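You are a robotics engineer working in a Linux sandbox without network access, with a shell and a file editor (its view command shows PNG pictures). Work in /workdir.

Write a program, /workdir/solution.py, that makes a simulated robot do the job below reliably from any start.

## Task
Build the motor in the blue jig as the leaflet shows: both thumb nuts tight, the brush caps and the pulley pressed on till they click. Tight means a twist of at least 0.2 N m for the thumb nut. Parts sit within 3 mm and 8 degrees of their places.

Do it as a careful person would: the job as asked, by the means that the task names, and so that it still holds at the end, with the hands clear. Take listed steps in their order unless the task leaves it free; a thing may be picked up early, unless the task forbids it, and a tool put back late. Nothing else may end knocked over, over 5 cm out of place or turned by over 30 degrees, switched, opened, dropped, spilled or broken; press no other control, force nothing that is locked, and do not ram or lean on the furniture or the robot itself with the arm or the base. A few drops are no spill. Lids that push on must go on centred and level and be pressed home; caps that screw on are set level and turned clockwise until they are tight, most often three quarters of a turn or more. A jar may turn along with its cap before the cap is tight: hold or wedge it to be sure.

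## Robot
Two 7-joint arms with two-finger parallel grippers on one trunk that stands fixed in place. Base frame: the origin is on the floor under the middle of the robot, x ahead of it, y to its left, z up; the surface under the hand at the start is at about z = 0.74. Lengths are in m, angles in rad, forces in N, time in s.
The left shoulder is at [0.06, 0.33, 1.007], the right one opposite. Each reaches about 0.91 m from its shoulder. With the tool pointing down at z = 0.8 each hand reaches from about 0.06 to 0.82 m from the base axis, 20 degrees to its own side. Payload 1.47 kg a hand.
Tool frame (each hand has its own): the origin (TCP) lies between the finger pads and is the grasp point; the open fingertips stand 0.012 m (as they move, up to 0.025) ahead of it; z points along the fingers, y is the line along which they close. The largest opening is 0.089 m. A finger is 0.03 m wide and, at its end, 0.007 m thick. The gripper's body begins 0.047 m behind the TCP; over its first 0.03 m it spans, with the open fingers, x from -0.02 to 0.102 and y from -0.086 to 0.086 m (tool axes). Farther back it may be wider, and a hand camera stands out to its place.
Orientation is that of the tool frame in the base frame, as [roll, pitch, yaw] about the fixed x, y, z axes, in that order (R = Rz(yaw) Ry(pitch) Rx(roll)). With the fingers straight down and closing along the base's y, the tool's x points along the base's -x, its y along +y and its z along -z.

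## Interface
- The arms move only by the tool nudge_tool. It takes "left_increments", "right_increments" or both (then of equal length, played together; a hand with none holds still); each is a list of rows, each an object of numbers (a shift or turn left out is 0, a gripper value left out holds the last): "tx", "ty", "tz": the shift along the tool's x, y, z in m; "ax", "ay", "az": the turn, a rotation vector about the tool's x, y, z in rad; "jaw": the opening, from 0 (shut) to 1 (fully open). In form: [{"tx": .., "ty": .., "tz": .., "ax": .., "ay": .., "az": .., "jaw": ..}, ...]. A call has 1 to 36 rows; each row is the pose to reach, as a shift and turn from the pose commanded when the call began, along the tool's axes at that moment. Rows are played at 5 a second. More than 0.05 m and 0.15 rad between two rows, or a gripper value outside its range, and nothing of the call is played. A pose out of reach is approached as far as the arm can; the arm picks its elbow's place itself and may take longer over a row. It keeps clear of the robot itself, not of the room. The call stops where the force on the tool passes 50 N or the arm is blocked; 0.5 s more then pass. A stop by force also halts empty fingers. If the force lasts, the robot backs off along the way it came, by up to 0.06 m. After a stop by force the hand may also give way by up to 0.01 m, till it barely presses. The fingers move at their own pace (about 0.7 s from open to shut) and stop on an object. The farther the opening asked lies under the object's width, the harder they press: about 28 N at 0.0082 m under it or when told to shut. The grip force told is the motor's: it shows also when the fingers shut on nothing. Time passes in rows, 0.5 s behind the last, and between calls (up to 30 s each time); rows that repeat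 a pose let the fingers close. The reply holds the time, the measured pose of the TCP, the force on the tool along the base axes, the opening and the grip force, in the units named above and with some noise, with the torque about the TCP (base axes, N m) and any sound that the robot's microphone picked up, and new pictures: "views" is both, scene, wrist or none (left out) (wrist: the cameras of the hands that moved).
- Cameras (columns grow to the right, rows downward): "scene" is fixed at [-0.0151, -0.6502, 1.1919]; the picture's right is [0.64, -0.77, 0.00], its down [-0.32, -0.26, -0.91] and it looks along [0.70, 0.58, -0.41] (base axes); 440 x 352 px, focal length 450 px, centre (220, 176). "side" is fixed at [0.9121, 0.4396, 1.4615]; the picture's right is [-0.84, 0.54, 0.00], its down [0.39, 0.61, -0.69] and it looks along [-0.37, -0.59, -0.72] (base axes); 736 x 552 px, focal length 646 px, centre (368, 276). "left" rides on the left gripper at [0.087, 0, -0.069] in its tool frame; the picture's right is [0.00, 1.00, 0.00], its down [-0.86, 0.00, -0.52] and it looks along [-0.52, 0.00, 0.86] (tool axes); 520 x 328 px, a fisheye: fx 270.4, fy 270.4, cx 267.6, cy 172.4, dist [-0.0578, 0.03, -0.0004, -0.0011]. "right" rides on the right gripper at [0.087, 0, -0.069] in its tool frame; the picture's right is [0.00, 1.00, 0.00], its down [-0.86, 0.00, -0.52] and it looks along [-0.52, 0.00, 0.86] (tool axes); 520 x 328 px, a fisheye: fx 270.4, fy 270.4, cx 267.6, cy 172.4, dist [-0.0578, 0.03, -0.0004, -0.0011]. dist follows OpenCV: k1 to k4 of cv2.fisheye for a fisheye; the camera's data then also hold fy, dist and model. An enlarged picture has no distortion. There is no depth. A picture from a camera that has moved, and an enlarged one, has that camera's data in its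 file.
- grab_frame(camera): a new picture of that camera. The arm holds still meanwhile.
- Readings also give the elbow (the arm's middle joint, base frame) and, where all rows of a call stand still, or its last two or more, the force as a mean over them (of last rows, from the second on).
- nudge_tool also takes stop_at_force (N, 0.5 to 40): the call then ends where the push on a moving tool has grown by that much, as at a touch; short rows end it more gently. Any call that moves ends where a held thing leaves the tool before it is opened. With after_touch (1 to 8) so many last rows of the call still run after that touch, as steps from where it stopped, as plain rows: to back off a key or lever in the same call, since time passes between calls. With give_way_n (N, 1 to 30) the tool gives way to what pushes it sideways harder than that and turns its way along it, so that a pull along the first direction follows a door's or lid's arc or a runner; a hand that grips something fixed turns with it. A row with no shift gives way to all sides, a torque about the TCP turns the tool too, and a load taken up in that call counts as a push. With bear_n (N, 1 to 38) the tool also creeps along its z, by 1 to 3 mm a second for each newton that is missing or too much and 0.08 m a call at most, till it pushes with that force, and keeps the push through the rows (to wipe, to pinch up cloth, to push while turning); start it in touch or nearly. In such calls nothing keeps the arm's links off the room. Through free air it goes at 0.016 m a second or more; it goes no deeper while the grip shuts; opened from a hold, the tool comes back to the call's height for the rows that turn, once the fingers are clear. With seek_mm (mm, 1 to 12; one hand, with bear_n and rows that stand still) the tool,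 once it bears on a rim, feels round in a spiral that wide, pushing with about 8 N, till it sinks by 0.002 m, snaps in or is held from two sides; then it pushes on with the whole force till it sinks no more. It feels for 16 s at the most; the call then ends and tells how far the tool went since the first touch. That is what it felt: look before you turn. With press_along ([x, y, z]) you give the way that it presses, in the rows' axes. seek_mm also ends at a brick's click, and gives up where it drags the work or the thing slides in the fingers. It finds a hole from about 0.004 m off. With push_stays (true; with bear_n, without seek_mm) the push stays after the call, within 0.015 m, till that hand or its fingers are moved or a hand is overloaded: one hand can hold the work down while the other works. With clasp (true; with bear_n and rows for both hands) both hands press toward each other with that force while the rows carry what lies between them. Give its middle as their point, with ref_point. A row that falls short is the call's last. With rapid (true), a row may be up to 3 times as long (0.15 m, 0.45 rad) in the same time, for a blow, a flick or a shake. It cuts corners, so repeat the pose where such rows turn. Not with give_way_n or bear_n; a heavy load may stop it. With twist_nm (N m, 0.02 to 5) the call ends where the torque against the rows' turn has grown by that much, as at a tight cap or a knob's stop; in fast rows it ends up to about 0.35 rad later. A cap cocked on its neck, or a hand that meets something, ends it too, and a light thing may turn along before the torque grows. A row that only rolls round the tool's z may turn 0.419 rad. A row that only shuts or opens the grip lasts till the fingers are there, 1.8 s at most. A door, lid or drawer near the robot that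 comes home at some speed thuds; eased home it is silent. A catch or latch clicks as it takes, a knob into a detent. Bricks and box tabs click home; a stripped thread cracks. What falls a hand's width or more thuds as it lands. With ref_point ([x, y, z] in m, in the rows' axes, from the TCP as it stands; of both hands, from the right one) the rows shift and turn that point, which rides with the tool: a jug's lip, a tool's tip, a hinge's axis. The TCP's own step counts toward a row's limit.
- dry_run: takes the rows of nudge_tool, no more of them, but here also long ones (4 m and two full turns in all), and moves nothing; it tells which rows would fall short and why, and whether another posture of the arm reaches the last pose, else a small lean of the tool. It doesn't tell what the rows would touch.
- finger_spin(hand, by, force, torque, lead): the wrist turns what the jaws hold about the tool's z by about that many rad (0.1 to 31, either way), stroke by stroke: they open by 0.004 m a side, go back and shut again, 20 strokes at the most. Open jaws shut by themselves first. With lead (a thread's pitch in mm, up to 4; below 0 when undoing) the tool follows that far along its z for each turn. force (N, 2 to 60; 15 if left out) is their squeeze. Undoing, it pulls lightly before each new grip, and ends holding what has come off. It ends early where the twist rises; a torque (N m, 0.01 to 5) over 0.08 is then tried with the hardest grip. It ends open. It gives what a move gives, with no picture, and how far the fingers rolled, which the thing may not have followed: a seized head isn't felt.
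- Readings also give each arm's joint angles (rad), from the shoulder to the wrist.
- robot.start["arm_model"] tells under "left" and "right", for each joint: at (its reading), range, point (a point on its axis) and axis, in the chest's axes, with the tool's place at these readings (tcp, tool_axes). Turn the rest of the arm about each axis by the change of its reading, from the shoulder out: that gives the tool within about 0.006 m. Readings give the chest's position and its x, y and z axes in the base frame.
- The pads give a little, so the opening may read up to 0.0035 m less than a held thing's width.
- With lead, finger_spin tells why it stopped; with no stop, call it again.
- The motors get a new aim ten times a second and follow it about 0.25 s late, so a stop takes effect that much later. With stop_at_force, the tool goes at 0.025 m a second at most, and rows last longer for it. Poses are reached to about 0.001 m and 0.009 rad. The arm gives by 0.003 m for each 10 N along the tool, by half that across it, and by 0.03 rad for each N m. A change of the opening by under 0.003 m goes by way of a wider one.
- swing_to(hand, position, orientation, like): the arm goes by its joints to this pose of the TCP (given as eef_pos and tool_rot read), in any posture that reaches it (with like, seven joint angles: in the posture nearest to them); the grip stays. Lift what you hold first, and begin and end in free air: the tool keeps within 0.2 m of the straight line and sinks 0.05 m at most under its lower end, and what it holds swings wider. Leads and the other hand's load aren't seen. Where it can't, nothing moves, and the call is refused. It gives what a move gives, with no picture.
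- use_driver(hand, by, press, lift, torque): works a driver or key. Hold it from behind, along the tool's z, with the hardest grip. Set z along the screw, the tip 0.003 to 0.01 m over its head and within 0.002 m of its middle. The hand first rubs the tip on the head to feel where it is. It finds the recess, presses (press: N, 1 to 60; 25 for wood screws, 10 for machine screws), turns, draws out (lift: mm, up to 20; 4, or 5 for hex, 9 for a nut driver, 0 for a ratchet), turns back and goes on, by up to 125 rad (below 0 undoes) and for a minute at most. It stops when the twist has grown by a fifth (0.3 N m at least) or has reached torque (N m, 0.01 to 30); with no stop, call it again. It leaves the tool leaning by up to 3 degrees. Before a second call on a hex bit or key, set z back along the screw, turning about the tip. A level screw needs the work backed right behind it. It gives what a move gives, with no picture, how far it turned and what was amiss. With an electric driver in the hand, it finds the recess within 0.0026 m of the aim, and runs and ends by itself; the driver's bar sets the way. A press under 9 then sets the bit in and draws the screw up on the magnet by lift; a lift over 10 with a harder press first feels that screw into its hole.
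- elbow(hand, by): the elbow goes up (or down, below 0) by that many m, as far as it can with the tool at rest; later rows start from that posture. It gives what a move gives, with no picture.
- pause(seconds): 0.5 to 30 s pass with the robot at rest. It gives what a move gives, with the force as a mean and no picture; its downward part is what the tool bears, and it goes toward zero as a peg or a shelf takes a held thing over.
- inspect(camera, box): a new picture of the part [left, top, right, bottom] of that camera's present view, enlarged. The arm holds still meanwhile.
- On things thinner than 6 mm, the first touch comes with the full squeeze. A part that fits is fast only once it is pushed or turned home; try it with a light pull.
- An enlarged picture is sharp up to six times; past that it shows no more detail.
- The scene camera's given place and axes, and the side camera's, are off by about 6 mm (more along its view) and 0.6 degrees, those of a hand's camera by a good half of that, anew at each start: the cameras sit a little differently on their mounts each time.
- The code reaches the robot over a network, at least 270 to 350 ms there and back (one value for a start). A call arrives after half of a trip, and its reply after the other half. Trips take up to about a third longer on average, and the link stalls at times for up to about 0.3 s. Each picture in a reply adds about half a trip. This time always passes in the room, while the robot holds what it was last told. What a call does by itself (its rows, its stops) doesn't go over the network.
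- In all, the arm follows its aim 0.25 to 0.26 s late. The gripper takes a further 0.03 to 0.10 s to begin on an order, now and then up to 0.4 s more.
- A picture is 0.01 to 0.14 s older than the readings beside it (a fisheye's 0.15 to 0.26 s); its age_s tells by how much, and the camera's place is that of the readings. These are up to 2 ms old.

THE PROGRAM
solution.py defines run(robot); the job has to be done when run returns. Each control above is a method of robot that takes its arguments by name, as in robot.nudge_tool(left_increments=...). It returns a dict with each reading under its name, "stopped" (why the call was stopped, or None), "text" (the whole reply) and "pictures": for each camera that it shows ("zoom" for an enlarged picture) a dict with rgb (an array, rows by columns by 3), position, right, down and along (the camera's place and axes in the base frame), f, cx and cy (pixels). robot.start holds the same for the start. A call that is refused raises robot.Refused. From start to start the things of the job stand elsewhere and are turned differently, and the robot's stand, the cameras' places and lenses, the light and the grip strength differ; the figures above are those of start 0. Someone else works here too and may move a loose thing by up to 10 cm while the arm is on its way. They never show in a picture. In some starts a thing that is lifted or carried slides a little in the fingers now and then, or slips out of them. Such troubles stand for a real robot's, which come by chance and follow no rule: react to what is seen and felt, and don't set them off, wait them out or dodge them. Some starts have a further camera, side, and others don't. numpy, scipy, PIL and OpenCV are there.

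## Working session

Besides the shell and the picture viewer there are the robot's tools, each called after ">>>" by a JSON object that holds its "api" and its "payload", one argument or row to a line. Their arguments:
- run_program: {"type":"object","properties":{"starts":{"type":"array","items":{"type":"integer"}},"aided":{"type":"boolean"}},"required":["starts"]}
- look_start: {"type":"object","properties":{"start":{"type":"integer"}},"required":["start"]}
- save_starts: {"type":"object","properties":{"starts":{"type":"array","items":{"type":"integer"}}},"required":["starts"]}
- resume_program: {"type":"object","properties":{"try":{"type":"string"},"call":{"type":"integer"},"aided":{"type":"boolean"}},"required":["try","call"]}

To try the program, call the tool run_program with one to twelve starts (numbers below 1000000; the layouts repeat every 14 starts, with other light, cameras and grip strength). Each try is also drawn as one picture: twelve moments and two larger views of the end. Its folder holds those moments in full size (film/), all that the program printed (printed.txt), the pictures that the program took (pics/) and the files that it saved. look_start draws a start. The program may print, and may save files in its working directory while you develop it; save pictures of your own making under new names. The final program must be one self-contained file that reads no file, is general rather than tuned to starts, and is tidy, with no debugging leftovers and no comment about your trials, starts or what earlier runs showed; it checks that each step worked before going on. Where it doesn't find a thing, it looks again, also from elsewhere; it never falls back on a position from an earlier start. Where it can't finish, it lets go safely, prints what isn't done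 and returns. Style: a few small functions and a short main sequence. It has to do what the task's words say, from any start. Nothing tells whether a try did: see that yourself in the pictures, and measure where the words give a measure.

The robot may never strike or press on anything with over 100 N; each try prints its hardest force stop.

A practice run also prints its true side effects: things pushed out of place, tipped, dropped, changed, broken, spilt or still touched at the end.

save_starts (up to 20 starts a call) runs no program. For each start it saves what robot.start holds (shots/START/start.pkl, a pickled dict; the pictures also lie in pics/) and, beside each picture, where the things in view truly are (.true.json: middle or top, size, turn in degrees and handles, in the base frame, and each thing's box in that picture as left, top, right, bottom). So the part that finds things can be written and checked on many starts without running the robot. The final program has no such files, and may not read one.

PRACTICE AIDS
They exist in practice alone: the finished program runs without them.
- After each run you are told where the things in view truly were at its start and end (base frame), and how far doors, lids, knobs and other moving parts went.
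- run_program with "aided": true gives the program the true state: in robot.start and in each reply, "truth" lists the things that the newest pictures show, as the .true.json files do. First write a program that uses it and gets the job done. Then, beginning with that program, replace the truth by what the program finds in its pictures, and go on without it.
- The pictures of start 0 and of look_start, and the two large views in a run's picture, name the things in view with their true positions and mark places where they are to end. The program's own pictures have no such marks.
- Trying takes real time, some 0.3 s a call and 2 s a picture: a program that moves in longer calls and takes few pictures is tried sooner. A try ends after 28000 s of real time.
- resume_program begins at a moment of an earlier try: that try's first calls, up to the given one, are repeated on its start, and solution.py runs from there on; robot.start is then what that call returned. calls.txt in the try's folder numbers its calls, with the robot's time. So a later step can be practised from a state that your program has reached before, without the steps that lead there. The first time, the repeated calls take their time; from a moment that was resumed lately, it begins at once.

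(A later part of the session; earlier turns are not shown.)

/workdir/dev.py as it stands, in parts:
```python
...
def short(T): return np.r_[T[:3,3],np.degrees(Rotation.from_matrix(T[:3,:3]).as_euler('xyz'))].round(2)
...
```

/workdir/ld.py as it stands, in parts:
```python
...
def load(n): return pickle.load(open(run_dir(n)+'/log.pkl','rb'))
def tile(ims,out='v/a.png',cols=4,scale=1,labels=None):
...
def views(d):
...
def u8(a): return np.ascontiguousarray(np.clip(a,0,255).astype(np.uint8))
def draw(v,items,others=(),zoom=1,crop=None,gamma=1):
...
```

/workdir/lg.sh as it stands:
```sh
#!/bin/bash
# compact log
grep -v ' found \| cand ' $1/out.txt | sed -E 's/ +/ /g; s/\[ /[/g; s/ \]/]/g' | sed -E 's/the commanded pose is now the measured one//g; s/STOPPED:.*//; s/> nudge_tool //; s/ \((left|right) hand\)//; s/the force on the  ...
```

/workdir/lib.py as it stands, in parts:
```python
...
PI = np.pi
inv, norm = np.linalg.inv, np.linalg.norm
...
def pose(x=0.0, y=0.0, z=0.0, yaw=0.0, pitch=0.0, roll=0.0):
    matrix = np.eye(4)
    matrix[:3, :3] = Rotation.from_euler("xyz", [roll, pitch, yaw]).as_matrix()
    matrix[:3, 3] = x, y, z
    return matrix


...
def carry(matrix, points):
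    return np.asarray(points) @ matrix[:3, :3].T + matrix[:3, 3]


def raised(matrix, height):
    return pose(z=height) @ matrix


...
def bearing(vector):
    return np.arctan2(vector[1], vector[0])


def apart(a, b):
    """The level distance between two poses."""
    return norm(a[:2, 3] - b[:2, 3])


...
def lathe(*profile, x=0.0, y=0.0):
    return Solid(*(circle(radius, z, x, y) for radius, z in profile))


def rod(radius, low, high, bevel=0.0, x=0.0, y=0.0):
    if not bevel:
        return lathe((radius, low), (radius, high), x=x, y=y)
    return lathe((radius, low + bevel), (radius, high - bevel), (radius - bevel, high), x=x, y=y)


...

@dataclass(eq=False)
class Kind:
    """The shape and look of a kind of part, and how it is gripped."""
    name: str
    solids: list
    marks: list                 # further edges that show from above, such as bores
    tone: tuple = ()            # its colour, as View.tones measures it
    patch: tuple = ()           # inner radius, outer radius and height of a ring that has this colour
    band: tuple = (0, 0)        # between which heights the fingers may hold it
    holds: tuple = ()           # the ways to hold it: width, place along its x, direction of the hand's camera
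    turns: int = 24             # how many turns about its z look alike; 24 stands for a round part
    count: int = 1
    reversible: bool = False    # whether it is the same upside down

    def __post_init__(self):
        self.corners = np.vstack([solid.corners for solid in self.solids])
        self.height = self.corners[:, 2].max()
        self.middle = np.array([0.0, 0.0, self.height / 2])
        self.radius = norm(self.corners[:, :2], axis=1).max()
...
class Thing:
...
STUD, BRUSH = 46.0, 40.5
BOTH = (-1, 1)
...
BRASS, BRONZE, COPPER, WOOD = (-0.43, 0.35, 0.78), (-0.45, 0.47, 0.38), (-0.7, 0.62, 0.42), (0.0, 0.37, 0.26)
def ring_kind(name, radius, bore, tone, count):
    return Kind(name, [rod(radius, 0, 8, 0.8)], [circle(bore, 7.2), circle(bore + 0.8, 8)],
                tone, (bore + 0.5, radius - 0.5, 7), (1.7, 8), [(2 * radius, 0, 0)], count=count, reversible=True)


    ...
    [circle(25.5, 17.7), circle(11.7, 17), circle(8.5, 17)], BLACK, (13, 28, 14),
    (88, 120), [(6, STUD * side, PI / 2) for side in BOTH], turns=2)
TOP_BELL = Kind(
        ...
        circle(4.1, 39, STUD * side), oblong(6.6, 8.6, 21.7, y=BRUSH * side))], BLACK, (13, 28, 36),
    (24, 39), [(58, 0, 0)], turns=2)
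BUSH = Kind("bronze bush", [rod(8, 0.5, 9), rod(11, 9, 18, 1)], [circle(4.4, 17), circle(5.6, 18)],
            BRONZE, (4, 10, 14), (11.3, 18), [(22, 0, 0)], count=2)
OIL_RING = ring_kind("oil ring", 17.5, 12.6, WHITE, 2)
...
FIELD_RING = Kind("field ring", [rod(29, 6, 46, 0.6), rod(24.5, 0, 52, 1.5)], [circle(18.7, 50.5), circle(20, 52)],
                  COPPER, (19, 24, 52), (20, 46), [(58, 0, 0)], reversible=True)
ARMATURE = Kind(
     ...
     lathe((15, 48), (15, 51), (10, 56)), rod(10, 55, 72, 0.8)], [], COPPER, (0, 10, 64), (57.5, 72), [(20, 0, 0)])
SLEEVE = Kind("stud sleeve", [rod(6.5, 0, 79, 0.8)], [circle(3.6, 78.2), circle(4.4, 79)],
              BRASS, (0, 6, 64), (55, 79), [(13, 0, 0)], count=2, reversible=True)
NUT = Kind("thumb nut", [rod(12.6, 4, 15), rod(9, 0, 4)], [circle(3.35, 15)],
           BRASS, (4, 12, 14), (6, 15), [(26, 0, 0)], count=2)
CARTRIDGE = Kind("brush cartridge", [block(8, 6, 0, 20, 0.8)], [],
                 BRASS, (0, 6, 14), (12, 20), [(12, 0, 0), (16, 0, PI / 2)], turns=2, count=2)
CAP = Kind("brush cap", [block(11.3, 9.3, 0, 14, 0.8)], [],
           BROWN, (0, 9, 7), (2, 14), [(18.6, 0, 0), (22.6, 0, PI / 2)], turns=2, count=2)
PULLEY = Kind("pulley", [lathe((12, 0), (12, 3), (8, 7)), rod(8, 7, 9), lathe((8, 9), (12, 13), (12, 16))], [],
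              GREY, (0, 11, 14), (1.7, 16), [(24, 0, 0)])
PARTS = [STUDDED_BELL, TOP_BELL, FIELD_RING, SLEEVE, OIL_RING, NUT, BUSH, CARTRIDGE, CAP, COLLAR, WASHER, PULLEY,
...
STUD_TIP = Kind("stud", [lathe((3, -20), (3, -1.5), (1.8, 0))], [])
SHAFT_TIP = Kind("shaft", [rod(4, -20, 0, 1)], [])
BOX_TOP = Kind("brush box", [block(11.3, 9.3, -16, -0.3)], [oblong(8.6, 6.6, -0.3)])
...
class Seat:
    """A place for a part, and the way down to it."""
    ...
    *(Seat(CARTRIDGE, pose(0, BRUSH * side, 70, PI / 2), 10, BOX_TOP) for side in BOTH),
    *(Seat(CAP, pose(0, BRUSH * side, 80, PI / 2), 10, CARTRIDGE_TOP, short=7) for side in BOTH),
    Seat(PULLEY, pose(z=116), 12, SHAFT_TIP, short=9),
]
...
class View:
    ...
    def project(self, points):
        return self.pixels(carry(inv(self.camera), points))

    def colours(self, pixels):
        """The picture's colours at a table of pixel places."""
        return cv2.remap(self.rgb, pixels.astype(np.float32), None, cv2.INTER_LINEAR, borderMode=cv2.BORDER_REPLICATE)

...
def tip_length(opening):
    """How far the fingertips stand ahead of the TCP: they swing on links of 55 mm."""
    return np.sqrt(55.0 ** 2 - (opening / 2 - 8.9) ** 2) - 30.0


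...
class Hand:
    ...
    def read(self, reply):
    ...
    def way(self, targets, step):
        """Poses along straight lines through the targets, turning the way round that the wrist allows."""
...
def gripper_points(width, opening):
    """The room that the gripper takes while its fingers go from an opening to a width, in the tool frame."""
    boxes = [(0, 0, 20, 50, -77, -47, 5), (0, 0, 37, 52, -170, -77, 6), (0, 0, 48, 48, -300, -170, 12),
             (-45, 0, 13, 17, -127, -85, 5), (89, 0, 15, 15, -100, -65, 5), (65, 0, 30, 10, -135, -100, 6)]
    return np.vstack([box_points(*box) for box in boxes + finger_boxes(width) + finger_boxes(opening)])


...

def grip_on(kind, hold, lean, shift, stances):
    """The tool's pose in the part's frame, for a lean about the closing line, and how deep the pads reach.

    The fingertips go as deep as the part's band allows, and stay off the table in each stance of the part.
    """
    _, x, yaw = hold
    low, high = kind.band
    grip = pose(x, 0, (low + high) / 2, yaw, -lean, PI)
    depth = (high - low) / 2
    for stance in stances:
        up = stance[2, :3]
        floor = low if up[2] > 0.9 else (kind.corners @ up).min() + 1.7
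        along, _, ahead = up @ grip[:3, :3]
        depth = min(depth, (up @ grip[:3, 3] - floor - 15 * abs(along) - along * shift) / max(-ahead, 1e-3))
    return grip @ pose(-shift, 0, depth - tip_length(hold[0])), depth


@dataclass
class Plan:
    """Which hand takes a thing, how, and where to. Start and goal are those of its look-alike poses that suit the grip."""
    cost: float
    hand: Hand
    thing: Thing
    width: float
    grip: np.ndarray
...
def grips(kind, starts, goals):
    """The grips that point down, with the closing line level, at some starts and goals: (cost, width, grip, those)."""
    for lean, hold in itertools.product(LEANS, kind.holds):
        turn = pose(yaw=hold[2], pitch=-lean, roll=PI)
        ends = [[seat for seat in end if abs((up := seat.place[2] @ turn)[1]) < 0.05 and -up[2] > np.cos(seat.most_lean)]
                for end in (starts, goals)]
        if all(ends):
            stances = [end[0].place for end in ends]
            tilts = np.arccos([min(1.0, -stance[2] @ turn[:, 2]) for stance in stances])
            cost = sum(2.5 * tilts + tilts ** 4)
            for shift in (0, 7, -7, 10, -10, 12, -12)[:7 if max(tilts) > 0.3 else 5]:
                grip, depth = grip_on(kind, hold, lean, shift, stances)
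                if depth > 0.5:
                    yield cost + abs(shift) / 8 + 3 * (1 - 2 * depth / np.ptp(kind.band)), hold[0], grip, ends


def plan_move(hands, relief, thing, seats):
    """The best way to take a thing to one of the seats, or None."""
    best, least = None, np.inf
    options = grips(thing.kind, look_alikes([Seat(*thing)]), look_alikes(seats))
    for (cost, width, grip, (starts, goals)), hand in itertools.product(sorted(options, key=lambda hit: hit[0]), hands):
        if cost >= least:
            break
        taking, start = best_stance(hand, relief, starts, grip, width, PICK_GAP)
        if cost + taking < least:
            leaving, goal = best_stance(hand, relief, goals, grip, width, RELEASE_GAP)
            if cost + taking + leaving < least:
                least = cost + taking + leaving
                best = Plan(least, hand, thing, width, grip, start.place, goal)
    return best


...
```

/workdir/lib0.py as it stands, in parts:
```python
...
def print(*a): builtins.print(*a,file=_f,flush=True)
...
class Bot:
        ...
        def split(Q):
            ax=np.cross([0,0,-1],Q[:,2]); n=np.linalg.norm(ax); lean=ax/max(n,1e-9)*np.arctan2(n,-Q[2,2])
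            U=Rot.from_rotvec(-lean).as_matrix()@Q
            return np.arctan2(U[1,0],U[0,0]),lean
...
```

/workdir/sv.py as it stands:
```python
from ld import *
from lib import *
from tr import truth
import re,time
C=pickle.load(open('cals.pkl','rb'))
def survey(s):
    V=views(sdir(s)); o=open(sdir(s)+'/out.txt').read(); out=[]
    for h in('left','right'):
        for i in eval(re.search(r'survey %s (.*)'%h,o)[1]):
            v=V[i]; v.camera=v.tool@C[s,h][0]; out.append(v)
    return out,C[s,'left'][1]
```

>>> {"api": "resume_program", "payload": {
  "try": "012_start26",
  "call": 325,
  "aided": true
}}

```text
start 26: the program ran to its end; ended at 975 s after 98 calls; force stops 0; side effects: none; picture: runs/015_start26/film.png
truly, at the start (base frame, m): studded end bell middle [0.463, 0.077, 0.8], turned -99.0 degrees; bronze bush middle [0.567, 0.25, 0.749], turned 70.0 degrees; bronze bush middle [0.655, 0.318, 0.749], turned -92.0 degrees; oil ring middle [0.562, 0.193, 0.744], turned -11.0 degrees; oil ring middle [0.788, -0.011, 0.744], turned -141.0 degrees; field ring middle [0.461, 0.229, 0.766], turned -61.0 degrees; armature middle [0.794, 0.208, 0.799], turned -87.0 degrees; stud sleeve middle [0.749, 0.197, 0.785], turned -90.0 degrees; stud sleeve middle [0.749, 0.139, 0.785], turned -90.0 degrees; thrust collar middle [0.715, -0.129, 0.744], turned 141.0 degrees; top end bell middle [0.615, -0.135, 0.764], turned -90.0 degrees; thick washer middle [0.375, -0.059, 0.744], turned -35.0 degrees; brush cartridge middle [0.522, -0.016, 0.75], turned -51.0 degrees; thick washer middle [0.576, -0.267, 0.744], turned 126.0 degrees; brush cartridge middle [0.734, 0.01, 0.75], turned 106.0 degrees; thumb nut middle [0.756,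 -0.291, 0.747], turned 40.0 degrees
truly, at the end (base frame, m): studded end bell middle [0.614, 0.006, 0.81], turned -89.0 degrees; bronze bush middle [0.615, 0.006, 0.856], turned -109.0 degrees; oil ring middle [0.615, 0.006, 0.851], turned -140.0 degrees; field ring middle [0.614, 0.007, 0.788], turned -105.0 degrees; armature middle [0.615, 0.006, 0.819], turned -146.0 degrees; stud sleeve middle [0.615, -0.039, 0.799], turned -119.0 degrees; stud sleeve middle [0.613, 0.052, 0.799], turned -120.0 degrees; top end bell middle [0.615, 0.006, 0.832], turned 91.0 degrees; thick washer middle [0.615, -0.04, 0.851], turned -49.0 degrees; brush cartridge middle [0.522, -0.016, 0.75], turned -51.0 degrees; thick washer middle [0.613, 0.052, 0.851], turned 156.0 degrees; brush cartridge middle [0.734, 0.01, 0.75], turned 106.0 degrees; thumb nut middle [0.613, 0.052, 0.862], turned 139.0 degrees; brush cap middle [0.522, -0.267, 0.747], turned 115.0 degrees; thumb nut middle [0.615, -0.04, 0.862], turned -15.0 degrees; brush cap middle [0.841, -0.27, 0.747], turned -109.0 degrees
```

```bash
cd /workdir; cat runs/015_start26/out.txt | cut -c1-220
```

```text
right t778 T[0.04, 0.02, -0.07] F[-0.7, -0.6, 0.3] g22.4 w25.5 hd0.77 j-0.10 p[0.6 0.1 0.5]
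start [-157.0]
open [-157.0]
step 23.2 0.09 [-162.0]
step 17.5 0.08 [-168.0]
step 11.9 0.14 [-174.0]
step 6.0 0.06 [-179.0]
step 0.4 0.1 [175.0]
step -5.3 0.12 [169.0]
step -11.1 0.08 [164.0]
step -16.8 0.12 [159.0]
step -22.7 0.11 [158.0]
step -28.2 0.13 [158.0]
step -34.2 0.12 [157.0]
step -39.6 0.15 [157.0]
pause 0.06 [156.0]
pause 0.06 [156.0]
open [156.0]
slow slip 0.16 [155.0]
slow slip 0.08 [151.0]
slow slip 0.09 [149.0]
long slow slip 0.12 [147.0]
long slow slip 0.12 [145.0]
long slow slip 0.11 [143.0]
fast slip 0.04 [142.0]
fast slip 0.15 [141.0]
fast slip 0.1 [140.0]
fast slip 0.11 [139.0]
open [139.0]
pause [139.0]
stop .185 -0.08 [140.0]
stop .185 -0.1 [140.0]
stop .185 -0.09 [140.0]
[-0.0, -0.0002, 1.0071] chest axes: [[1.0, 0.0, 0.0], [0.0, 1.0, 0.0], [0.0, 0.0, 1.0]] fingers rolled: 6.004 strokes: 3 [136.0]
[-0.0, -0.0002, 1.0071] chest axes: [[1.0, 0.0, 0.0], [0.0, 1.0, 0.0], [0.0, 0.0, 1.0]] fingers rolled: 6.004 strokes: 3 [132.0]
undo -0.21 [135.0]
undo -0.18 [136.0]
undo -0.12 [136.0]
undo -0.11 [137.0]
undo -0.14 [137.0]
undo -0.14 [139.0]
```

```bash
cd /workdir; grep 'c112 ' runs/012_start24/out.txt | cut -c1-130; grep 'found bronze' runs/012_start24/out.txt | head -4| cut -c1-130; echo; bash lg.sh runs/010_start12 | sed -n '4,22p' | cut -c1-200; for s in 15 17; do grep -B3 -A9 'TROUBLE' runs/012_start$s/out.txt | sed -E 's/ +/ /g' | cut -c1-150; done
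```

```text
[247 c112 v46] missing ['bronze bush']
[247 c112 v46]    cand bronze bush 0.3 0.47 [755.56 -75.94 733.69   0.     0.     0.  ]
[247 c112 v46]    cand bronze bush 0.3 0.39 [753.97 -16.72 736.48   0.     0.     0.  ]
[247 c112 v46]    cand bronze bush 0.21 0.26 [582.79  91.17 732.42   0.     0.     0.  ]
[247 c112 v46]    cand bronze bush 0.32 0.45 [750.24 -12.6  738.72   0.    72.47   8.36]
[247 c112 v46]    cand bronze bush 0.31 0.54 [743.45 -77.04 748.42  -0.    72.47   4.28]
[247 c112 v46]    cand bronze bush 0.23 1.0 [687.13 128.97 744.07  -0.    72.47 -34.64]
[247 c112 v46]    cand bronze bush 0.59 0.0 [ 806.   -126.78  757.87  180.      0.    180.  ]
[247 c112 v46]    cand bronze bush 0.33 0.36 [755.52 -14.72 753.82 180.     0.   180.  ]
[247 c112 v46]    cand bronze bush 0.3 0.46 [752.86 -75.7  759.57 180.     0.   180.  ]
[247 c112 v46]    cand bronze bush 0.29 0.34 [742.47 -48.05 752.38 180.     0.   180.  ]
[247 c112 v46]    cand bronze bush 0.31 0.36 [ 763.22  -20.23  743.2  -114.93   90.      0.  ]
[247 c112 v46]    cand bronze bush 0.31 0.57 [742.83 -77.39 749.18 -12.5   90.     0.  ]
[247 c112 v46]    cand bronze bush 0.23 0.45 [ 767.95  -62.78  752.37 -144.29   90.      0.  ]
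[247 c112 v46] found bronze bush 0.69 [687.13 128.97 747.35  -0.    72.47 -34.64]
[142 c77 v35] found bronze bush 0.78 [376.22  32.06 739.87   0.     0.     0.  ]
[142 c77 v35] found bronze bush 0.78 [ 793.33 -128.59  739.87    0.      0.      0.  ]
[247 c112 v46] found bronze bush 0.69 [687.13 128.97 747.35  -0.    72.47 -34.64]

[134 c75 v36] sight studded end bell 0.84 [0.84 1.08 0.3]
[136 c77 v37] sight studded end bell 0.82 [0.22 0.23 0.07]
[139 c78 v37] at [-1.41 1.51 0.89 0.03 0. 0.25]
[141 c79 v37] closed 5.6 [0.2 0.7 -0.6]
[141 c80 v38] held 0.84 [0.64 1.37 0.95 0.01 -0.19 -0.3] free 0.89 [-0.22 -0.11 0.01 -0.1 0.48 -0.35]
[146 c83 v38] ['row 1: the held thing left the tool; '] 
[245 c108 v47] sits 0.83 [-0.09 -0.14 -0.18] z 0.84 -0.12
[245 c108 v47] STEP bronze bush left 1.6 grip [ 0. 36.26 0. 0. ] from [569. 92. 740. 0. 0. -30.] to [564. -45. 758. 0. 0. -59.] real 285
[255 c111 v48] sight 0.04 [-3.17 -1.1 0. 0. 0. 0. ]
[255 c111 v48] TROUBLE the bronze bush is not where it was
[272 c119 v52] missing ['bronze bush']
[272 c119 v52] cand bronze bush 0.51 0.9 [495.86 98.58 740.12 0. 0. 0. ]
[272 c119 v52] cand bronze bush 0.36 0.32 [700.22 131.8 741.54 0. 0. 0. ]
[272 c119 v52] cand bronze bush 0.31 0.25 [706.58 160.21 736.57 0. 0. 0. ]
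[272 c119 v52] cand bronze bush 0.31 0.31 [704.97 103.95 734.08 0. 0. 0. ]
[272 c119 v52] cand bronze bush 0.48 0.58 [ 502.05 106.97 744.76 -0. 72.47 -118.24]
[272 c119 v52] cand bronze bush 0.37 0.46 [702.68 134.37 735.11 0. 72.47 14.97]
[272 c119 v52] cand bronze bush 0.32 0.46 [711.77 76.02 742.3 0. 72.47 96.19]
[272 c119 v52] cand bronze bush 0.31 0.37 [694.32 160.78 748.49 -0. 72.47 -3.32]
[262 c118 v46] sits 0.77 [ 0.02 -0.15 -0. ] z 0.94 -4.94
[262 c118 v46] STEP oil ring left 4.93 grip [-7. 26.02 0. 0. ] from [755. 273. 740. 0. 0. 30.] to [565. -45. 760. 0. 0. -60.] real 313
[269 c120 v47] sight 0.05 [1.07 6.56 0. 0. 0. 0. ]
[269 c120 v47] TROUBLE the oil ring is not where it was
[285 c128 v51] missing ['oil ring']
[285 c128 v51] cand oil ring 0.76 0.89 [850.62 287.84 740.46 0. 0. 0. ]
[285 c128 v51] cand oil ring 0.46 0.64 [ 557.92 -466.83 739.06 0. 0. 0. ]
[285 c128 v51] cand oil ring 0.43 0.73 [ 545.23 -457.41 736.76 0. 0. 0. ]
[285 c128 v51] cand oil ring 0.36 0.74 [ 598.86 -530.7 739.62 0. 0. 0. ]
[285 c128 v51] cand oil ring 0.36 0.52 [ 944.37 -369.25 733.32 0. 0. 0. ]
[285 c128 v51] cand oil ring 0.44 0.68 [ 551.49 -451.41 758.62 62.32 90. 0. ]
[285 c128 v51] cand oil ring 0.43 0.63 [ 788.4 -271.97 756.23 3.69 90. 0. ]
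[285 c128 v51] cand oil ring 0.43 0.77 [ 836.76 -365.1 755.27 -25.88 90. 0. ]
```

```bash
cd /workdir; ls -d runs/00[0-7]*; for d in runs/00[1-3]*; do echo $d; ls $d/pics | head -12 | tr '\n' ' '; done; cat > t.py <<'E'
from ld import *; from lib import *
V=views('runs/012_start14')
ims=[cv2.getRectSubPix(u8(V[n].rgb),(340,340),(260,260)) for n in (116,117,119,121,122,124,125,126,132,137,128,143)]
tile(ims,cols=4,labels=(116,117,119,121,122,124,125,126,132,137,128,143))
E
python3 t.py
```

```text
runs/002_start0
runs/003_start0
runs/004_start0
runs/005_start0
runs/006_start0
runs/007_start0
runs/002_start0
000_left.json 000_left.png 000_right.json 000_right.png 000_scene.json 000_scene.png 000_side.json 000_side.png 001_zoom.json 001_zoom.png 002_zoom.json 002_zoom.png runs/003_start0
000_left.json 000_left.png 000_right.json 000_right.png 000_scene.json 000_scene.png 000_side.json 000_side.png 002_right.json 002_right.png 002_scene.json 002_scene.png 
```

View /workdir/v/a.png

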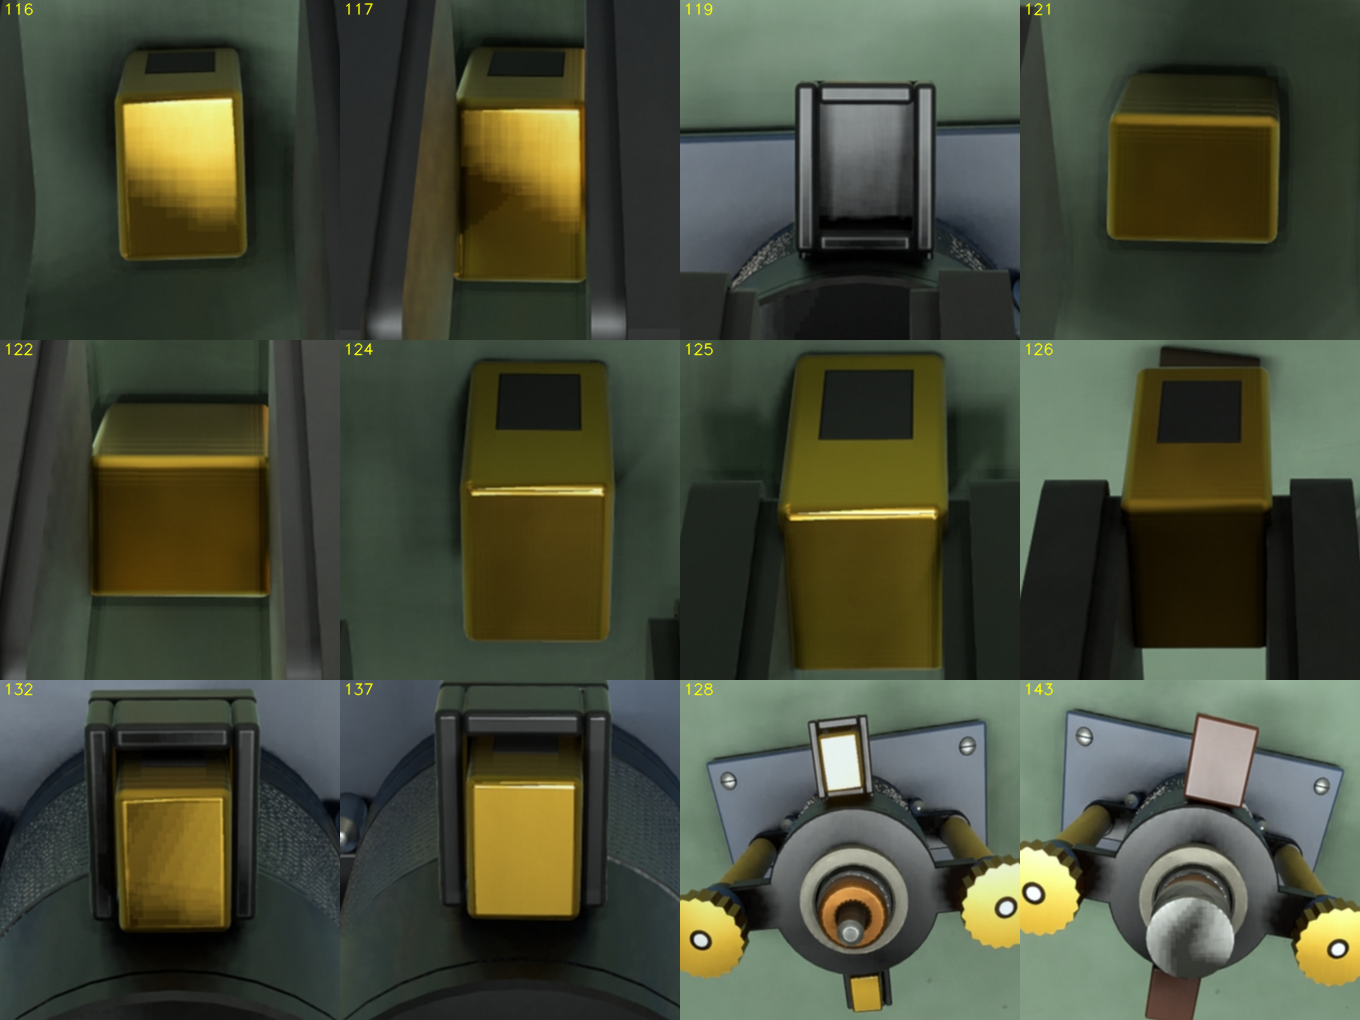

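```bash
cd /workdir; cat > t.py <<'E'
from ld import *; from lib import *
import re
ims=[];lab=[]
for s in (15,17,26):
    d='runs/012_start%d'%s; V=views(d); L=open(d+'/out.txt').read().split('\n'); on=False
    for l in L:
        if 'STEP' in l: on='cartridge' in l
        if on and ' held ' in l:
            n=int(re.search(r'v(\d+)\]',l)[1]); ims.append(cv2.resize(u8(V[n].rgb),(190,190))); lab.append('%d h%d'%(s,np.degrees(bearing(V[n].tool[:,0]))))
tile(ims,cols=7,labels=lab)
E
python3 t.py; ls -lt v | grep -i 'leaf\|lf' | head; ls v | tr '\n' ' ' | cut -c1-600; ls runs/002_start0/pics runs/004_start0/pics runs/005_start0/pics | grep -c zoom.png
```

```text
a.png b.png w0.pkl w1.pkl w10.pkl w11.pkl w12.pkl w13.pkl w2.pkl w3.pkl w4.pkl w5.pkl w6.pkl w7.pkl w8.pkl w9.pkl 
24
```

View /workdir/v/a.png

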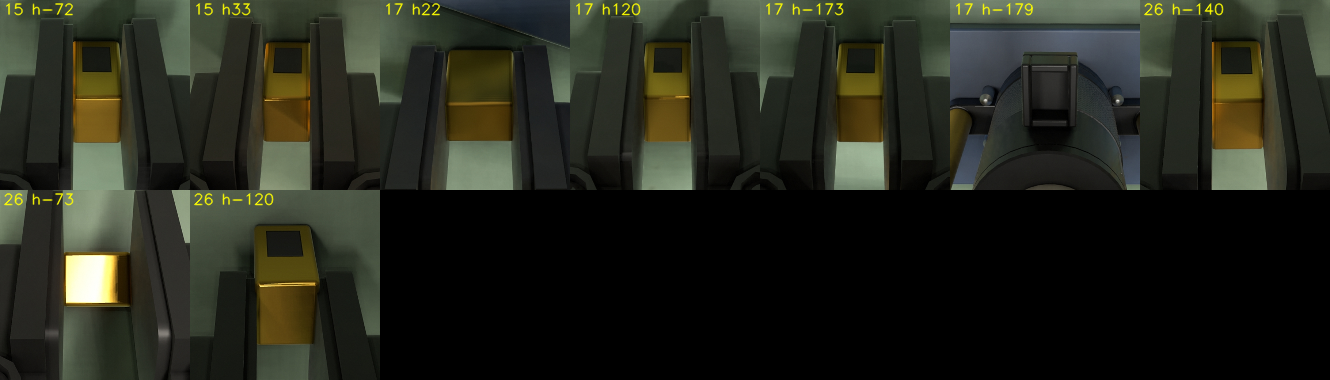

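```bash
cd /workdir; cat > seats.py <<'E'
from ld import *; from lib import *
import re,sys
def steps(d):
    V=views(d); out=[]
    for f in sorted(glob.glob(d+'/state*.pkl'),key=lambda f:int(re.search(r'state(\d+)',f)[1])):
        S=pickle.load(open(f,'rb')); c=int(re.search(r'state(\d+)',f)[1])
        L=[l for l in open(d+'/out.txt') if ' sits ' in l and int(re.search(r' c(\d+) ',l)[1])<=c]
        if L: out.append((S,V[int(re.search(r'v(\d+)\]',L[-1])[1])]))
    if S['built']==19:
        L=[l for l in open(d+'/out.txt') if ' sits ' in l]
        out.append((dict(S,built=20),V[int(re.search(r'v(\d+)\]',L[-1])[1])]))
    return out
if __name__=='__main__':
  R={k:([],[]) for k in range(20)}
  for s in (14,15,17,26):
    for S,v in steps('runs/012_start%d'%s):
        n=S['built']; M=S['motor']
        for j,k in enumerate((n-1,n)):
            if k>19: continue
            seat=LEAFLET[k]; P=raised(M@seat.place,seat.short*(seat.kind is NUT))
            oth=[Thing(q.kind,M@q.place) for q in LEAFLET[:k]]
            Q,sup=fit([v],seat.kind,P,ON_TABLE,(3,1),oth)
            R[k][j].append('%.2f/%.1f'%(sup,apart(P,Q)))
  for k in R: print(k,LEAFLET[k].kind.name[:10].ljust(10),*R[k][0],'|',*R[k][1])
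E
OMP_NUM_THREADS=1 python3 seats.py; cat > t.py <<'E'
from seats import *
ims=[]
for s in (14,17):
  for S,v in steps('runs/012_start%d'%s)[:3]:
    M=S['motor']; k=S['built']-1; seat=LEAFLET[k]; oth=[Thing(q.kind,M@q.place) for q in LEAFLET[:k]]
    Q,sup=fit([v],seat.kind,M@seat.place,ON_TABLE,(3,1),oth)
    c=v.project(carry(M,[[0,0,15]]))[0]*2.5
    if s==17 and k<2: continue
    ims.append(cv2.getRectSubPix(draw(v,[(seat.kind,Q)] if k else [],oth,zoom=2.5,gamma=.7),(340,340),tuple(map(float,c))))
tile(ims,cols=4)
E
python3 t.py
```

```text
0 studded en 0.81/0.0 0.84/0.2 0.88/0.0 0.90/0.0 |
1 bronze bus 0.85/0.5 0.81/0.3 0.79/0.1 0.79/0.2 | 0.57/1.0 0.61/1.0 0.58/1.0 0.63/1.6
2 oil ring   0.43/0.7 0.46/0.5 0.43/0.3 0.47/0.2 | 0.23/4.5 0.35/5.0 0.41/4.2 0.36/5.0
3 field ring 0.75/0.9 0.75/0.6 0.81/0.7 0.78/0.5 | 0.33/1.9 0.34/3.0 0.31/1.0 0.41/0.8
4 armature   0.76/0.6 0.82/0.5 0.78/1.1 0.84/0.7 | 0.29/4.0 0.34/1.3 0.43/3.3 0.39/1.4
5 thrust col 0.77/0.0 0.76/0.3 0.76/0.2 0.77/0.1 | 0.54/2.8 0.64/1.4 0.57/1.8 0.67/1.3
6 stud sleev 0.80/0.5 0.93/0.7 0.88/0.2 0.96/0.7 | 0.38/3.5 0.44/4.3 0.41/3.7 0.13/3.9
7 stud sleev 0.93/0.9 0.88/1.0 0.92/0.7 0.87/0.5 | 0.55/0.8 0.39/3.9 0.35/1.2 0.40/4.0
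8 top end be 0.73/0.1 0.68/0.0 0.70/0.0 0.70/0.0 | 0.25/0.9 0.34/1.9 0.35/1.6 0.32/0.1
9 oil ring   0.69/0.8 0.69/0.6 0.76/0.7 0.65/0.2 | 0.18/3.8 0.16/2.4 0.20/2.5 0.16/3.9
10 bronze bus 0.72/0.5 0.75/0.3 0.71/0.4 0.75/0.3 | 0.55/1.5 0.51/1.2 0.63/1.2 0.52/1.6
11 thick wash 0.85/1.2 0.91/0.9 0.90/0.4 0.86/0.3 | 0.28/1.5 0.38/1.3 0.40/3.2 0.39/1.7
12 thick wash 0.94/1.1 0.89/0.4 0.93/0.7 0.92/0.9 | 0.37/2.7 0.43/2.0 0.41/2.0 0.48/2.7
13 thumb nut  0.76/1.1 0.73/1.1 0.78/0.5 0.69/0.5 | 0.18/3.6 0.17/4.3 0.15/2.9 0.15/1.6
14 thumb nut  0.67/0.8 0.70/0.9 0.70/0.9 0.64/0.9 | 0.16/0.5 0.22/1.4 0.33/2.3 0.16/2.9
15 brush cart 0.82/0.5 0.80/1.0 0.79/0.6 0.91/0.5 | 0.73/3.1 0.69/3.4 0.74/4.3 0.77/3.2
16 brush cart 0.80/0.6 0.83/0.3 0.79/0.2 0.77/0.6 | 0.56/2.6 0.73/1.8 0.67/2.4 0.67/1.6
17 brush cap  0.91/0.6 0.93/0.7 0.96/0.7 0.81/0.4 | 0.62/1.9 0.26/0.7 0.29/0.7 0.69/3.5
18 brush cap  0.93/0.9 0.98/1.1 0.97/1.0 0.98/0.8 | 0.26/0.9 0.33/1.3 0.36/1.8 0.31/1.0
19 pulley     0.64/0.6 0.73/0.4 0.79/0.8 0.75/0.3 | 0.60/2.7 0.56/2.4 0.58/2.2 0.67/2.3
```

View /workdir/v/a.png

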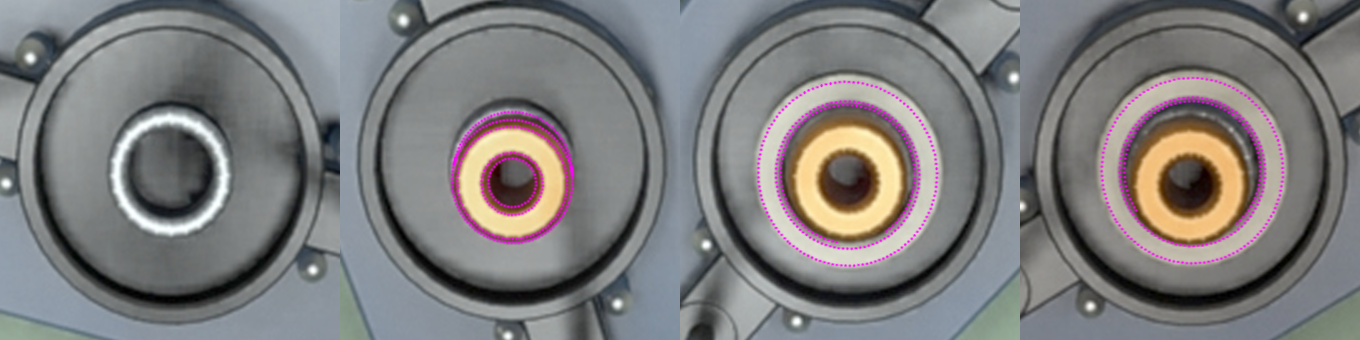

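```bash
cd /workdir; cat > t.py <<'E'
from ld import *; from lib import *
V=views('runs/012_start21')
T=pose(738.87,194.22,757.35,0,PI/2,np.radians(-33.47))
ims=[]
for n in (53,65):
    v=V[n]; P,s=fit([v],ARMATURE,T,ON_TABLE,(5,1.2,.5))
    # plane through the axis, facing the camera
    z=P[:3,2]; y=np.cross([0,0,1],z); y/=norm(y)
    a,b=np.meshgrid(np.arange(-6,124,.1),np.arange(-21,21,.1))
    X=P[:3,3]+a[...,None]*z+b[...,None]*y
    im=u8(255*(v.colours(v.project(X.reshape(-1,3)).reshape(*a.shape,2))/255)**.6)
    for k in range(0,121,5): cv2.line(im,(k*10+60,0),(k*10+60,14 if k%10 else 24),(255,0,0)); 
    for k in range(0,121,10): cv2.putText(im,str(k),(k*10+62,30),0,.45,(255,0,0))
    for s in ARMATURE.solids:
        cv2.polylines(im,[np.int32([[r[0,2]*10+60,210+r[0,0]*10] for r in s.rims])],False,(255,0,255))
    ims.append(im)
tile(ims[:1],cols=1)
E
python3 t.py
```

```text
(no output)
```

View /workdir/v/a.png

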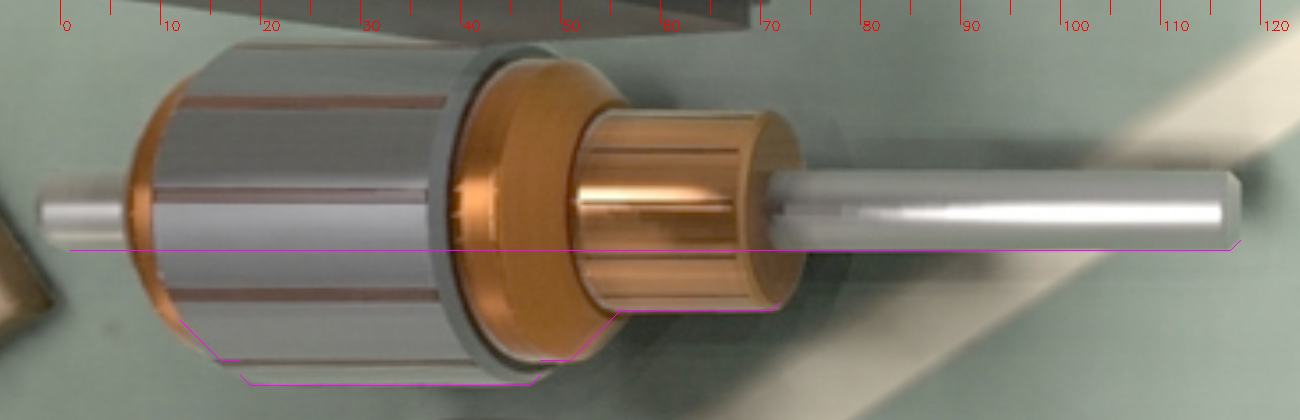

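```bash
cd /workdir; cat > t.py <<'E'
from ld import *; from lib import *
V=views('runs/012_start21'); U=views('runs/012_start14')
def arm(r,lo,wl,cl,hi=48): return Kind("armature",[rod(4, 0, 118, 1), lathe((r-.7, lo), (r, lo+.7), (r, hi-.7), (r-.7, hi)), lathe((10, cl), (15, wl), (15, lo)),lathe((15, hi), (15, 51), (10, 56)), rod(10, 55, 72, 0.8)], [])
cases=[(V[53],(738.87,194.22,-33.47)),(V[59],(738.87,194.22,-33.47)),(V[65],(737,194,-33)),(U[53],None)]
for p in ((17.5,18,16,12),(17.5,22,19,14),(17,22,19,14),(16.5,22,19,14),(17,23,20,15),(17,24,21,16),(17,22,18,14),(17,21,18,13)):
    K=arm(*p); o=[]
    for v,c in cases:
        T=pose(c[0],c[1],739.9+p[0],0,PI/2,np.radians(c[2])) if c else pose(876,114,740)
        P,s=fit([v],K,T,ON_TABLE,(5,1.2,.5)); o+=[round(s,2),short(P)[:2].round(1)]
    print(p,*o)
E
OMP_NUM_THREADS=1 python3 t.py; python3 - <<'E'
import json,glob
for f in glob.glob('/workdir/shots/7/pics/*.true.json')[:1]:
    print([t for t in json.load(open(f))['things'] if t['name']=='armature'])
E
```

```text
(17.5, 18, 16, 12) 0.7 [738.8 194.2] 0.59 [737.3 193. ] 0.67 [736.  192.6] 0.83 [876.4 114.3]
(17.5, 22, 19, 14) 0.76 [738.9 194.2] 0.68 [737.6 193.3] 0.69 [736.2 192.8] 0.83 [876.4 114.3]
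(17, 22, 19, 14) 0.75 [738.4 194.2] 0.71 [738.1 193.6] 0.81 [735.7 192.7] 0.84 [876.6 114.3]
(16.5, 22, 19, 14) 0.68 [738.4 194.5] 0.63 [737.9 193.3] 0.67 [735.8 192.5] 0.85 [876.4 114.3]
(17, 23, 20, 15) 0.67 [738.3 194.4] 0.67 [737.3 193.1] 0.7 [735.5 192.6] 0.85 [876.6 114.3]
(17, 24, 21, 16) 0.68 [738.3 194.4] 0.61 [736.4 192.5] 0.71 [735.6 192.8] 0.87 [876.5 114.3]
(17, 22, 18, 14) 0.7 [738.4 194.4] 0.66 [738.2 193.6] 0.74 [735.7 192.8] 0.86 [876.6 114.3]
(17, 21, 18, 13) 0.69 [739.  194.7] 0.68 [738.9 194.1] 0.72 [736.4 193.3] 0.85 [876.6 114.3]
[{'name': 'armature', 'centre': [0.787, 0.227, 0.757], 'size': [0.035, 0.035, 0.118], 'yaw': 124.0, 'tilt': 90, 'foot_top_z': [0.733, 0.781], 'box': [572, 208, 629, 226]}]
```

```bash
cd /workdir; cp -r src src_012; cat > ed.py <<'E'
def sub(f,a,b,n=1):
    f='/workdir/src/'+f+'.py'; s=open(f).read()
    assert s.count(a)==n,(f,s.count(a),a)
    open(f,'w').write(s.replace(a,b))
def between(f,a,z,b):
    f='/workdir/src/'+f+'.py'; s=open(f).read()
    i=s.index(a); j=s.index(z,i+1) if z else len(s)
    open(f,'w').write(s[:i]+b+s[j:])
E
cat > t.py <<'E'
from ed import *
# ---- parts
sub('b_parts','''@dataclass(eq=False)
class Kind:''','''@dataclass(frozen=True)
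class Hold:
    """A way to hold a part: across a width, between two heights, at a place along its x, the camera toward a yaw."""
    width: float
    low: float
    high: float
    x: float = 0.0
    yaw: float = 0.0


@dataclass(eq=False)
class Kind:''')
sub('b_parts','''    band: tuple = (0, 0)        # between which heights the fingers may hold it
    holds: tuple = ()           # the ways to hold it: width, place along its x, direction of the hand's camera
''','''    holds: tuple = ()
''')
sub('b_parts','(1.7, 8), [(2 * radius, 0, 0)]','[Hold(2 * radius, 1.7, 8)]')
sub('b_parts','(88, 120), [(6, STUD * side, PI / 2) for','[Hold(6, 88, 120, STUD * side, PI / 2) for')
sub('b_parts','(24, 39), [(58, 0, 0)]','[Hold(58, 24, 39)]')
sub('b_parts','(11.3, 18), [(22, 0, 0)]','[Hold(22, 11.3, 18)]')
sub('b_parts','(20, 46), [(58, 0, 0)]','[Hold(58, 20, 46)]')
between('b_parts','    [rod(4, 0, 118, 1), lathe','SLEEVE =','''    [rod(4, 0, 118, 1), lathe((10, 14), (15, 19), (15, 22)), lathe((16.5, 22), (17.2, 22.7), (17.2, 47.3), (16.5, 48)),
     lathe((15, 48), (15, 51), (10, 56)), rod(10, 55, 72, 0.8)], [],
    COPPER, (0, 10, 64), [Hold(20, 57.5, 72), Hold(34.5, 24, 46)])
''')
sub('b_parts','(55, 79), [(13, 0, 0)]','[Hold(13, 55, 79)]')
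sub('b_parts','(6, 15), [(26, 0, 0)]','[Hold(26, 6, 15)]')
sub('b_parts','(12, 20), [(12, 0, 0), (16, 0, PI / 2)]','[Hold(12, 12, 20), Hold(16, 12, 20, yaw=PI / 2)]')
sub('b_parts','(2, 14), [(18.6, 0, 0), (22.6, 0, PI / 2)]','[Hold(18.6, 2, 14), Hold(22.6, 2, 14, yaw=PI / 2)]')
sub('b_parts','(1.7, 16), [(24, 0, 0)]','[Hold(24, 1.7, 16)]')
sub('b_parts','''SHAFT_TIP =''','''STUD_TIPS = Kind("studs", [lathe((3, 100), (3, 118.5), (1.8, 120), x=STUD * side) for side in BOTH], [], turns=2)
SHAFT_TIP =''')
sub('b_parts','CARTRIDGE_TOP, short=7','CARTRIDGE_TOP, short=8')
sub('b_parts','Seat(PULLEY, pose(z=116), 12, SHAFT_TIP, short=9)','Seat(PULLEY, pose(z=118), 10, SHAFT_TIP, short=1.5)')
# ---- plan
between('f_plan','def grip_on(','@dataclass','''def grip_on(kind, hold, lean, shift, stances):
    """The tool's pose in the part's frame, for a lean about the closing line, and how deep the pads reach.

    The fingertips go as deep as the hold allows, and stay off the table in each stance of the part.
    """
    grip = pose(hold.x, 0, (hold.low + hold.high) / 2, hold.yaw, -lean, PI)
    depth = (hold.high - hold.low) / 2
    for stance in stances:
        up, floor = np.array([0.0, 0.0, 1.0]), hold.low
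        if stance[2, 2] < 0.9:
            up, floor = stance[2, :3], (kind.corners @ stance[2, :3]).min() + 1.7
        along, _, ahead = up @ grip[:3, :3]
        depth = min(depth, (up @ grip[:3, 3] - floor - 15 * abs(along) - along * shift) / max(-ahead, 1e-3))
    return grip @ pose(-shift, 0, depth - tip_length(hold.width)), depth


def closes_freely(kind, grip, width):
    """Whether no other bit of the part is in the gripper's way."""
    points = carry(grip, gripper_points(width + 3, width + 3))
    points = points[norm(points - kind.middle, axis=1) < kind.size + 2]
    return all(np.all((points @ solid.faces[:, :3].T + solid.faces[:, 3]).max(axis=1) > 1.2) for solid in kind.solids)


''')
sub('f_plan','turn = pose(yaw=hold[2],','turn = pose(yaw=hold.yaw,')
sub('f_plan','3 * (1 - 2 * depth / np.ptp(kind.band)), hold[0], grip, ends','3 - 6 * depth / (hold.high - hold.low), hold.width, grip, ends')
sub('f_plan','''            if cost + taking + leaving < least:''','''            if cost + taking + leaving < least and closes_freely(thing.kind, grip, width):''')
E
python3 t.py; cat mock.py; cat mk.py
```

```text
# offline: the whole sequence on a kinematic stand-in, with true vision
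from mk import *
K={k.name:k for k in PARTS+[SOCKET,JIG]}
class Mock:
    class Refused(Exception): pass
    def __init__(s,b):
        s.b=b; s.T={h.name:h.tool.copy() for h in b.hands}; s.w={h.name:h.wrist_at(h.tool) for h in b.hands}; s.o={h.name:88.7 for h in b.hands}; s.t=0; s.n=0; s.width=0; s.spun=0; s.warn=[]; s.fail=None
    def reply(s,stopped=None,text=''):
        r=dict(stopped=stopped,text=text)
        for h in s.b.hands:
            n=h.name; r[n+'_eef_pos']=s.T[n][:3,3]/1e3; r[n+'_tool_rot']=Rotation.from_matrix(s.T[n][:3,:3]).as_euler('xyz'); r[n+'_gripper_width']=s.o[n]/1e3
            r[n+'_wrist_force']=r[n+'_torque']=[0,0,0]; r[n+'_joint angles']=[0,0,0,0,0,0,h.side*s.w[n]]
        return r
    def nudge_tool(s,**k):
        h=[h for h in s.b.hands if h.name+'_increments' in k][0]; n=h.name; rows=k[n+'_increments']; assert 0<len(rows)<=36,len(rows)
        T0=P=s.T[n]; s.n+=1; s.t+=.85; rel=s.b.relief(*s.skip)
        for r in rows:
            T=T0@twist(np.array([r[q] for q in ROW_KEYS])*[1e3,1e3,1e3,1,1,1]); d=untwist(inv(P)@T)
            assert norm(d[:3])<=50 and (norm(d[3:])<=.15 or norm(d[:5])<1e-6 and abs(d[5])<=.419),d
            s.w[n]+=wrap(h.wrist_at(T)-s.w[n]); s.t+=max(.2,norm(d[:3])/25*('stop_at_force' in k)); P=T
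            if abs(s.w[n])>3.15: s.warn.append('wrist%.1f'%s.w[n])
            if h.stretch(T)>648: s.warn.append('stretch')
            if 'jaw' in r: s.o[n]=r['jaw']*88.7 or s.width
            if not rel.room(carry(T,gripper_points(round(s.o[n]),round(s.o[n])))) and 'stop_at_force' not in k and len(rows)>2 and abs(d[2])+abs(d[0])>4: s.warn.append('hit:'+s.step)
        s.T[n]=T
        if 'twist_nm' in k:
            s.spun+=1
            if s.spun%7==0: return s.reply('twist')
        return s.reply(text='heard: snap')
class V:
    def __init__(s,t): s.tool=t
def look(h,point=None,radius=0): h.robot.t+=.6; h.robot.pics+=1; return V(h.tool)
def world(s):
    b=bench_of(s); b.corner,b.ground,t=pickle.load(open('v/w%d.pkl'%s,'rb')); t=[Thing(K[n],p) for n,p in t]
    b.jig=t[-1]; b.loose=t[:-1]; b.table=b.jig.place[2,3]; b.motor=raised(b.jig.place,10); return b
if __name__=='__main__':
  lib.fit=lambda views,kind,place,*a,**k:(place,.9); Hand.look=look; lib._S['curve']=0
  pk=lib.pick
  for s in map(int,sys.argv[1:]):
    b=world(s); m=Mock(b); m.pics=0; m.skip=[]; out=[]; t0=time.time()
    for h in b.hands: h.robot=m
    lib.log=lambda *a: out.append(str(a[1]) if a[0]=='TROUBLE' else 'detour') if a[0] in('TROUBLE','  detour') else None
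    def pick(b,p):
        m.width=p.width; m.skip=[p.thing]; m.step=p.thing.kind.name; l=-short(p.grip)[4]
        if p.cost>5 or not p.goal.in_motor: out.append('%s%s %s %.1f l%.0f'%(p.thing.kind.name[-7:],'' if p.goal.in_motor else ' STOP',p.hand.name[0],p.cost,l))
        if abs(l)>45: print('   ',p.thing.kind.name,p.hand.name,short(p.grip),'pick',short(p.start@p.grip),p.hand.wrist_at(p.start@p.grip),'put',short(p.goal.place@p.grip),p.hand.wrist_at(p.goal.place@p.grip))
        pk(b,p)
    lib.pick=pick; m.step=''; b.park(b.hands[1])
    try:
        for seat in LEAFLET: lib.fit_part(b,seat)
        clear_hands(b)
    except Trouble as e: out.append('FAIL '+str(e))
    print(s,'cpu',round(time.time()-t0),'t',round(m.t),'calls',m.n,'pics',m.pics,'; '.join(out),set(m.warn),flush=True)
# offline: first survey on the recordings -> v/w*.pkl
from sv import *
import lib,warnings; warnings.simplefilter('ignore')
class R: pass
def bench_of(s):
    r=R(); r.start=pickle.load(open('shots/%d/start.pkl'%s,'rb')); r.start.setdefault('text',''); b=Bench(r); b.hand=b.hands[0]; return b
if __name__=='__main__':
  for s in map(int,sys.argv[1:]):
    out=[]
    lib.log=lambda *a: out.append(a) if a[0]=='found' else None
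    V,J=survey(s); b=bench_of(s); b.jig=Thing(JIG,J); b.table=J[2,3]; b.motor=raised(J,10); b.views_from=lambda st:V; t=time.time()
    b.find_parts([])
    print(s,round(time.time()-t),'missing',[k.name for k in b.missing()],[(a[1],round(a[2],2),a[3].round().tolist()) for a in out if a[2]<.6 or abs(a[3][2]-b.table-6*(a[1]=='stud sleeve'))>1],flush=True)
    pickle.dump((b.corner,b.ground,[(t.kind.name,t.place) for t in b.loose+[b.jig]]),open('v/w%d.pkl'%s,'wb'))
```

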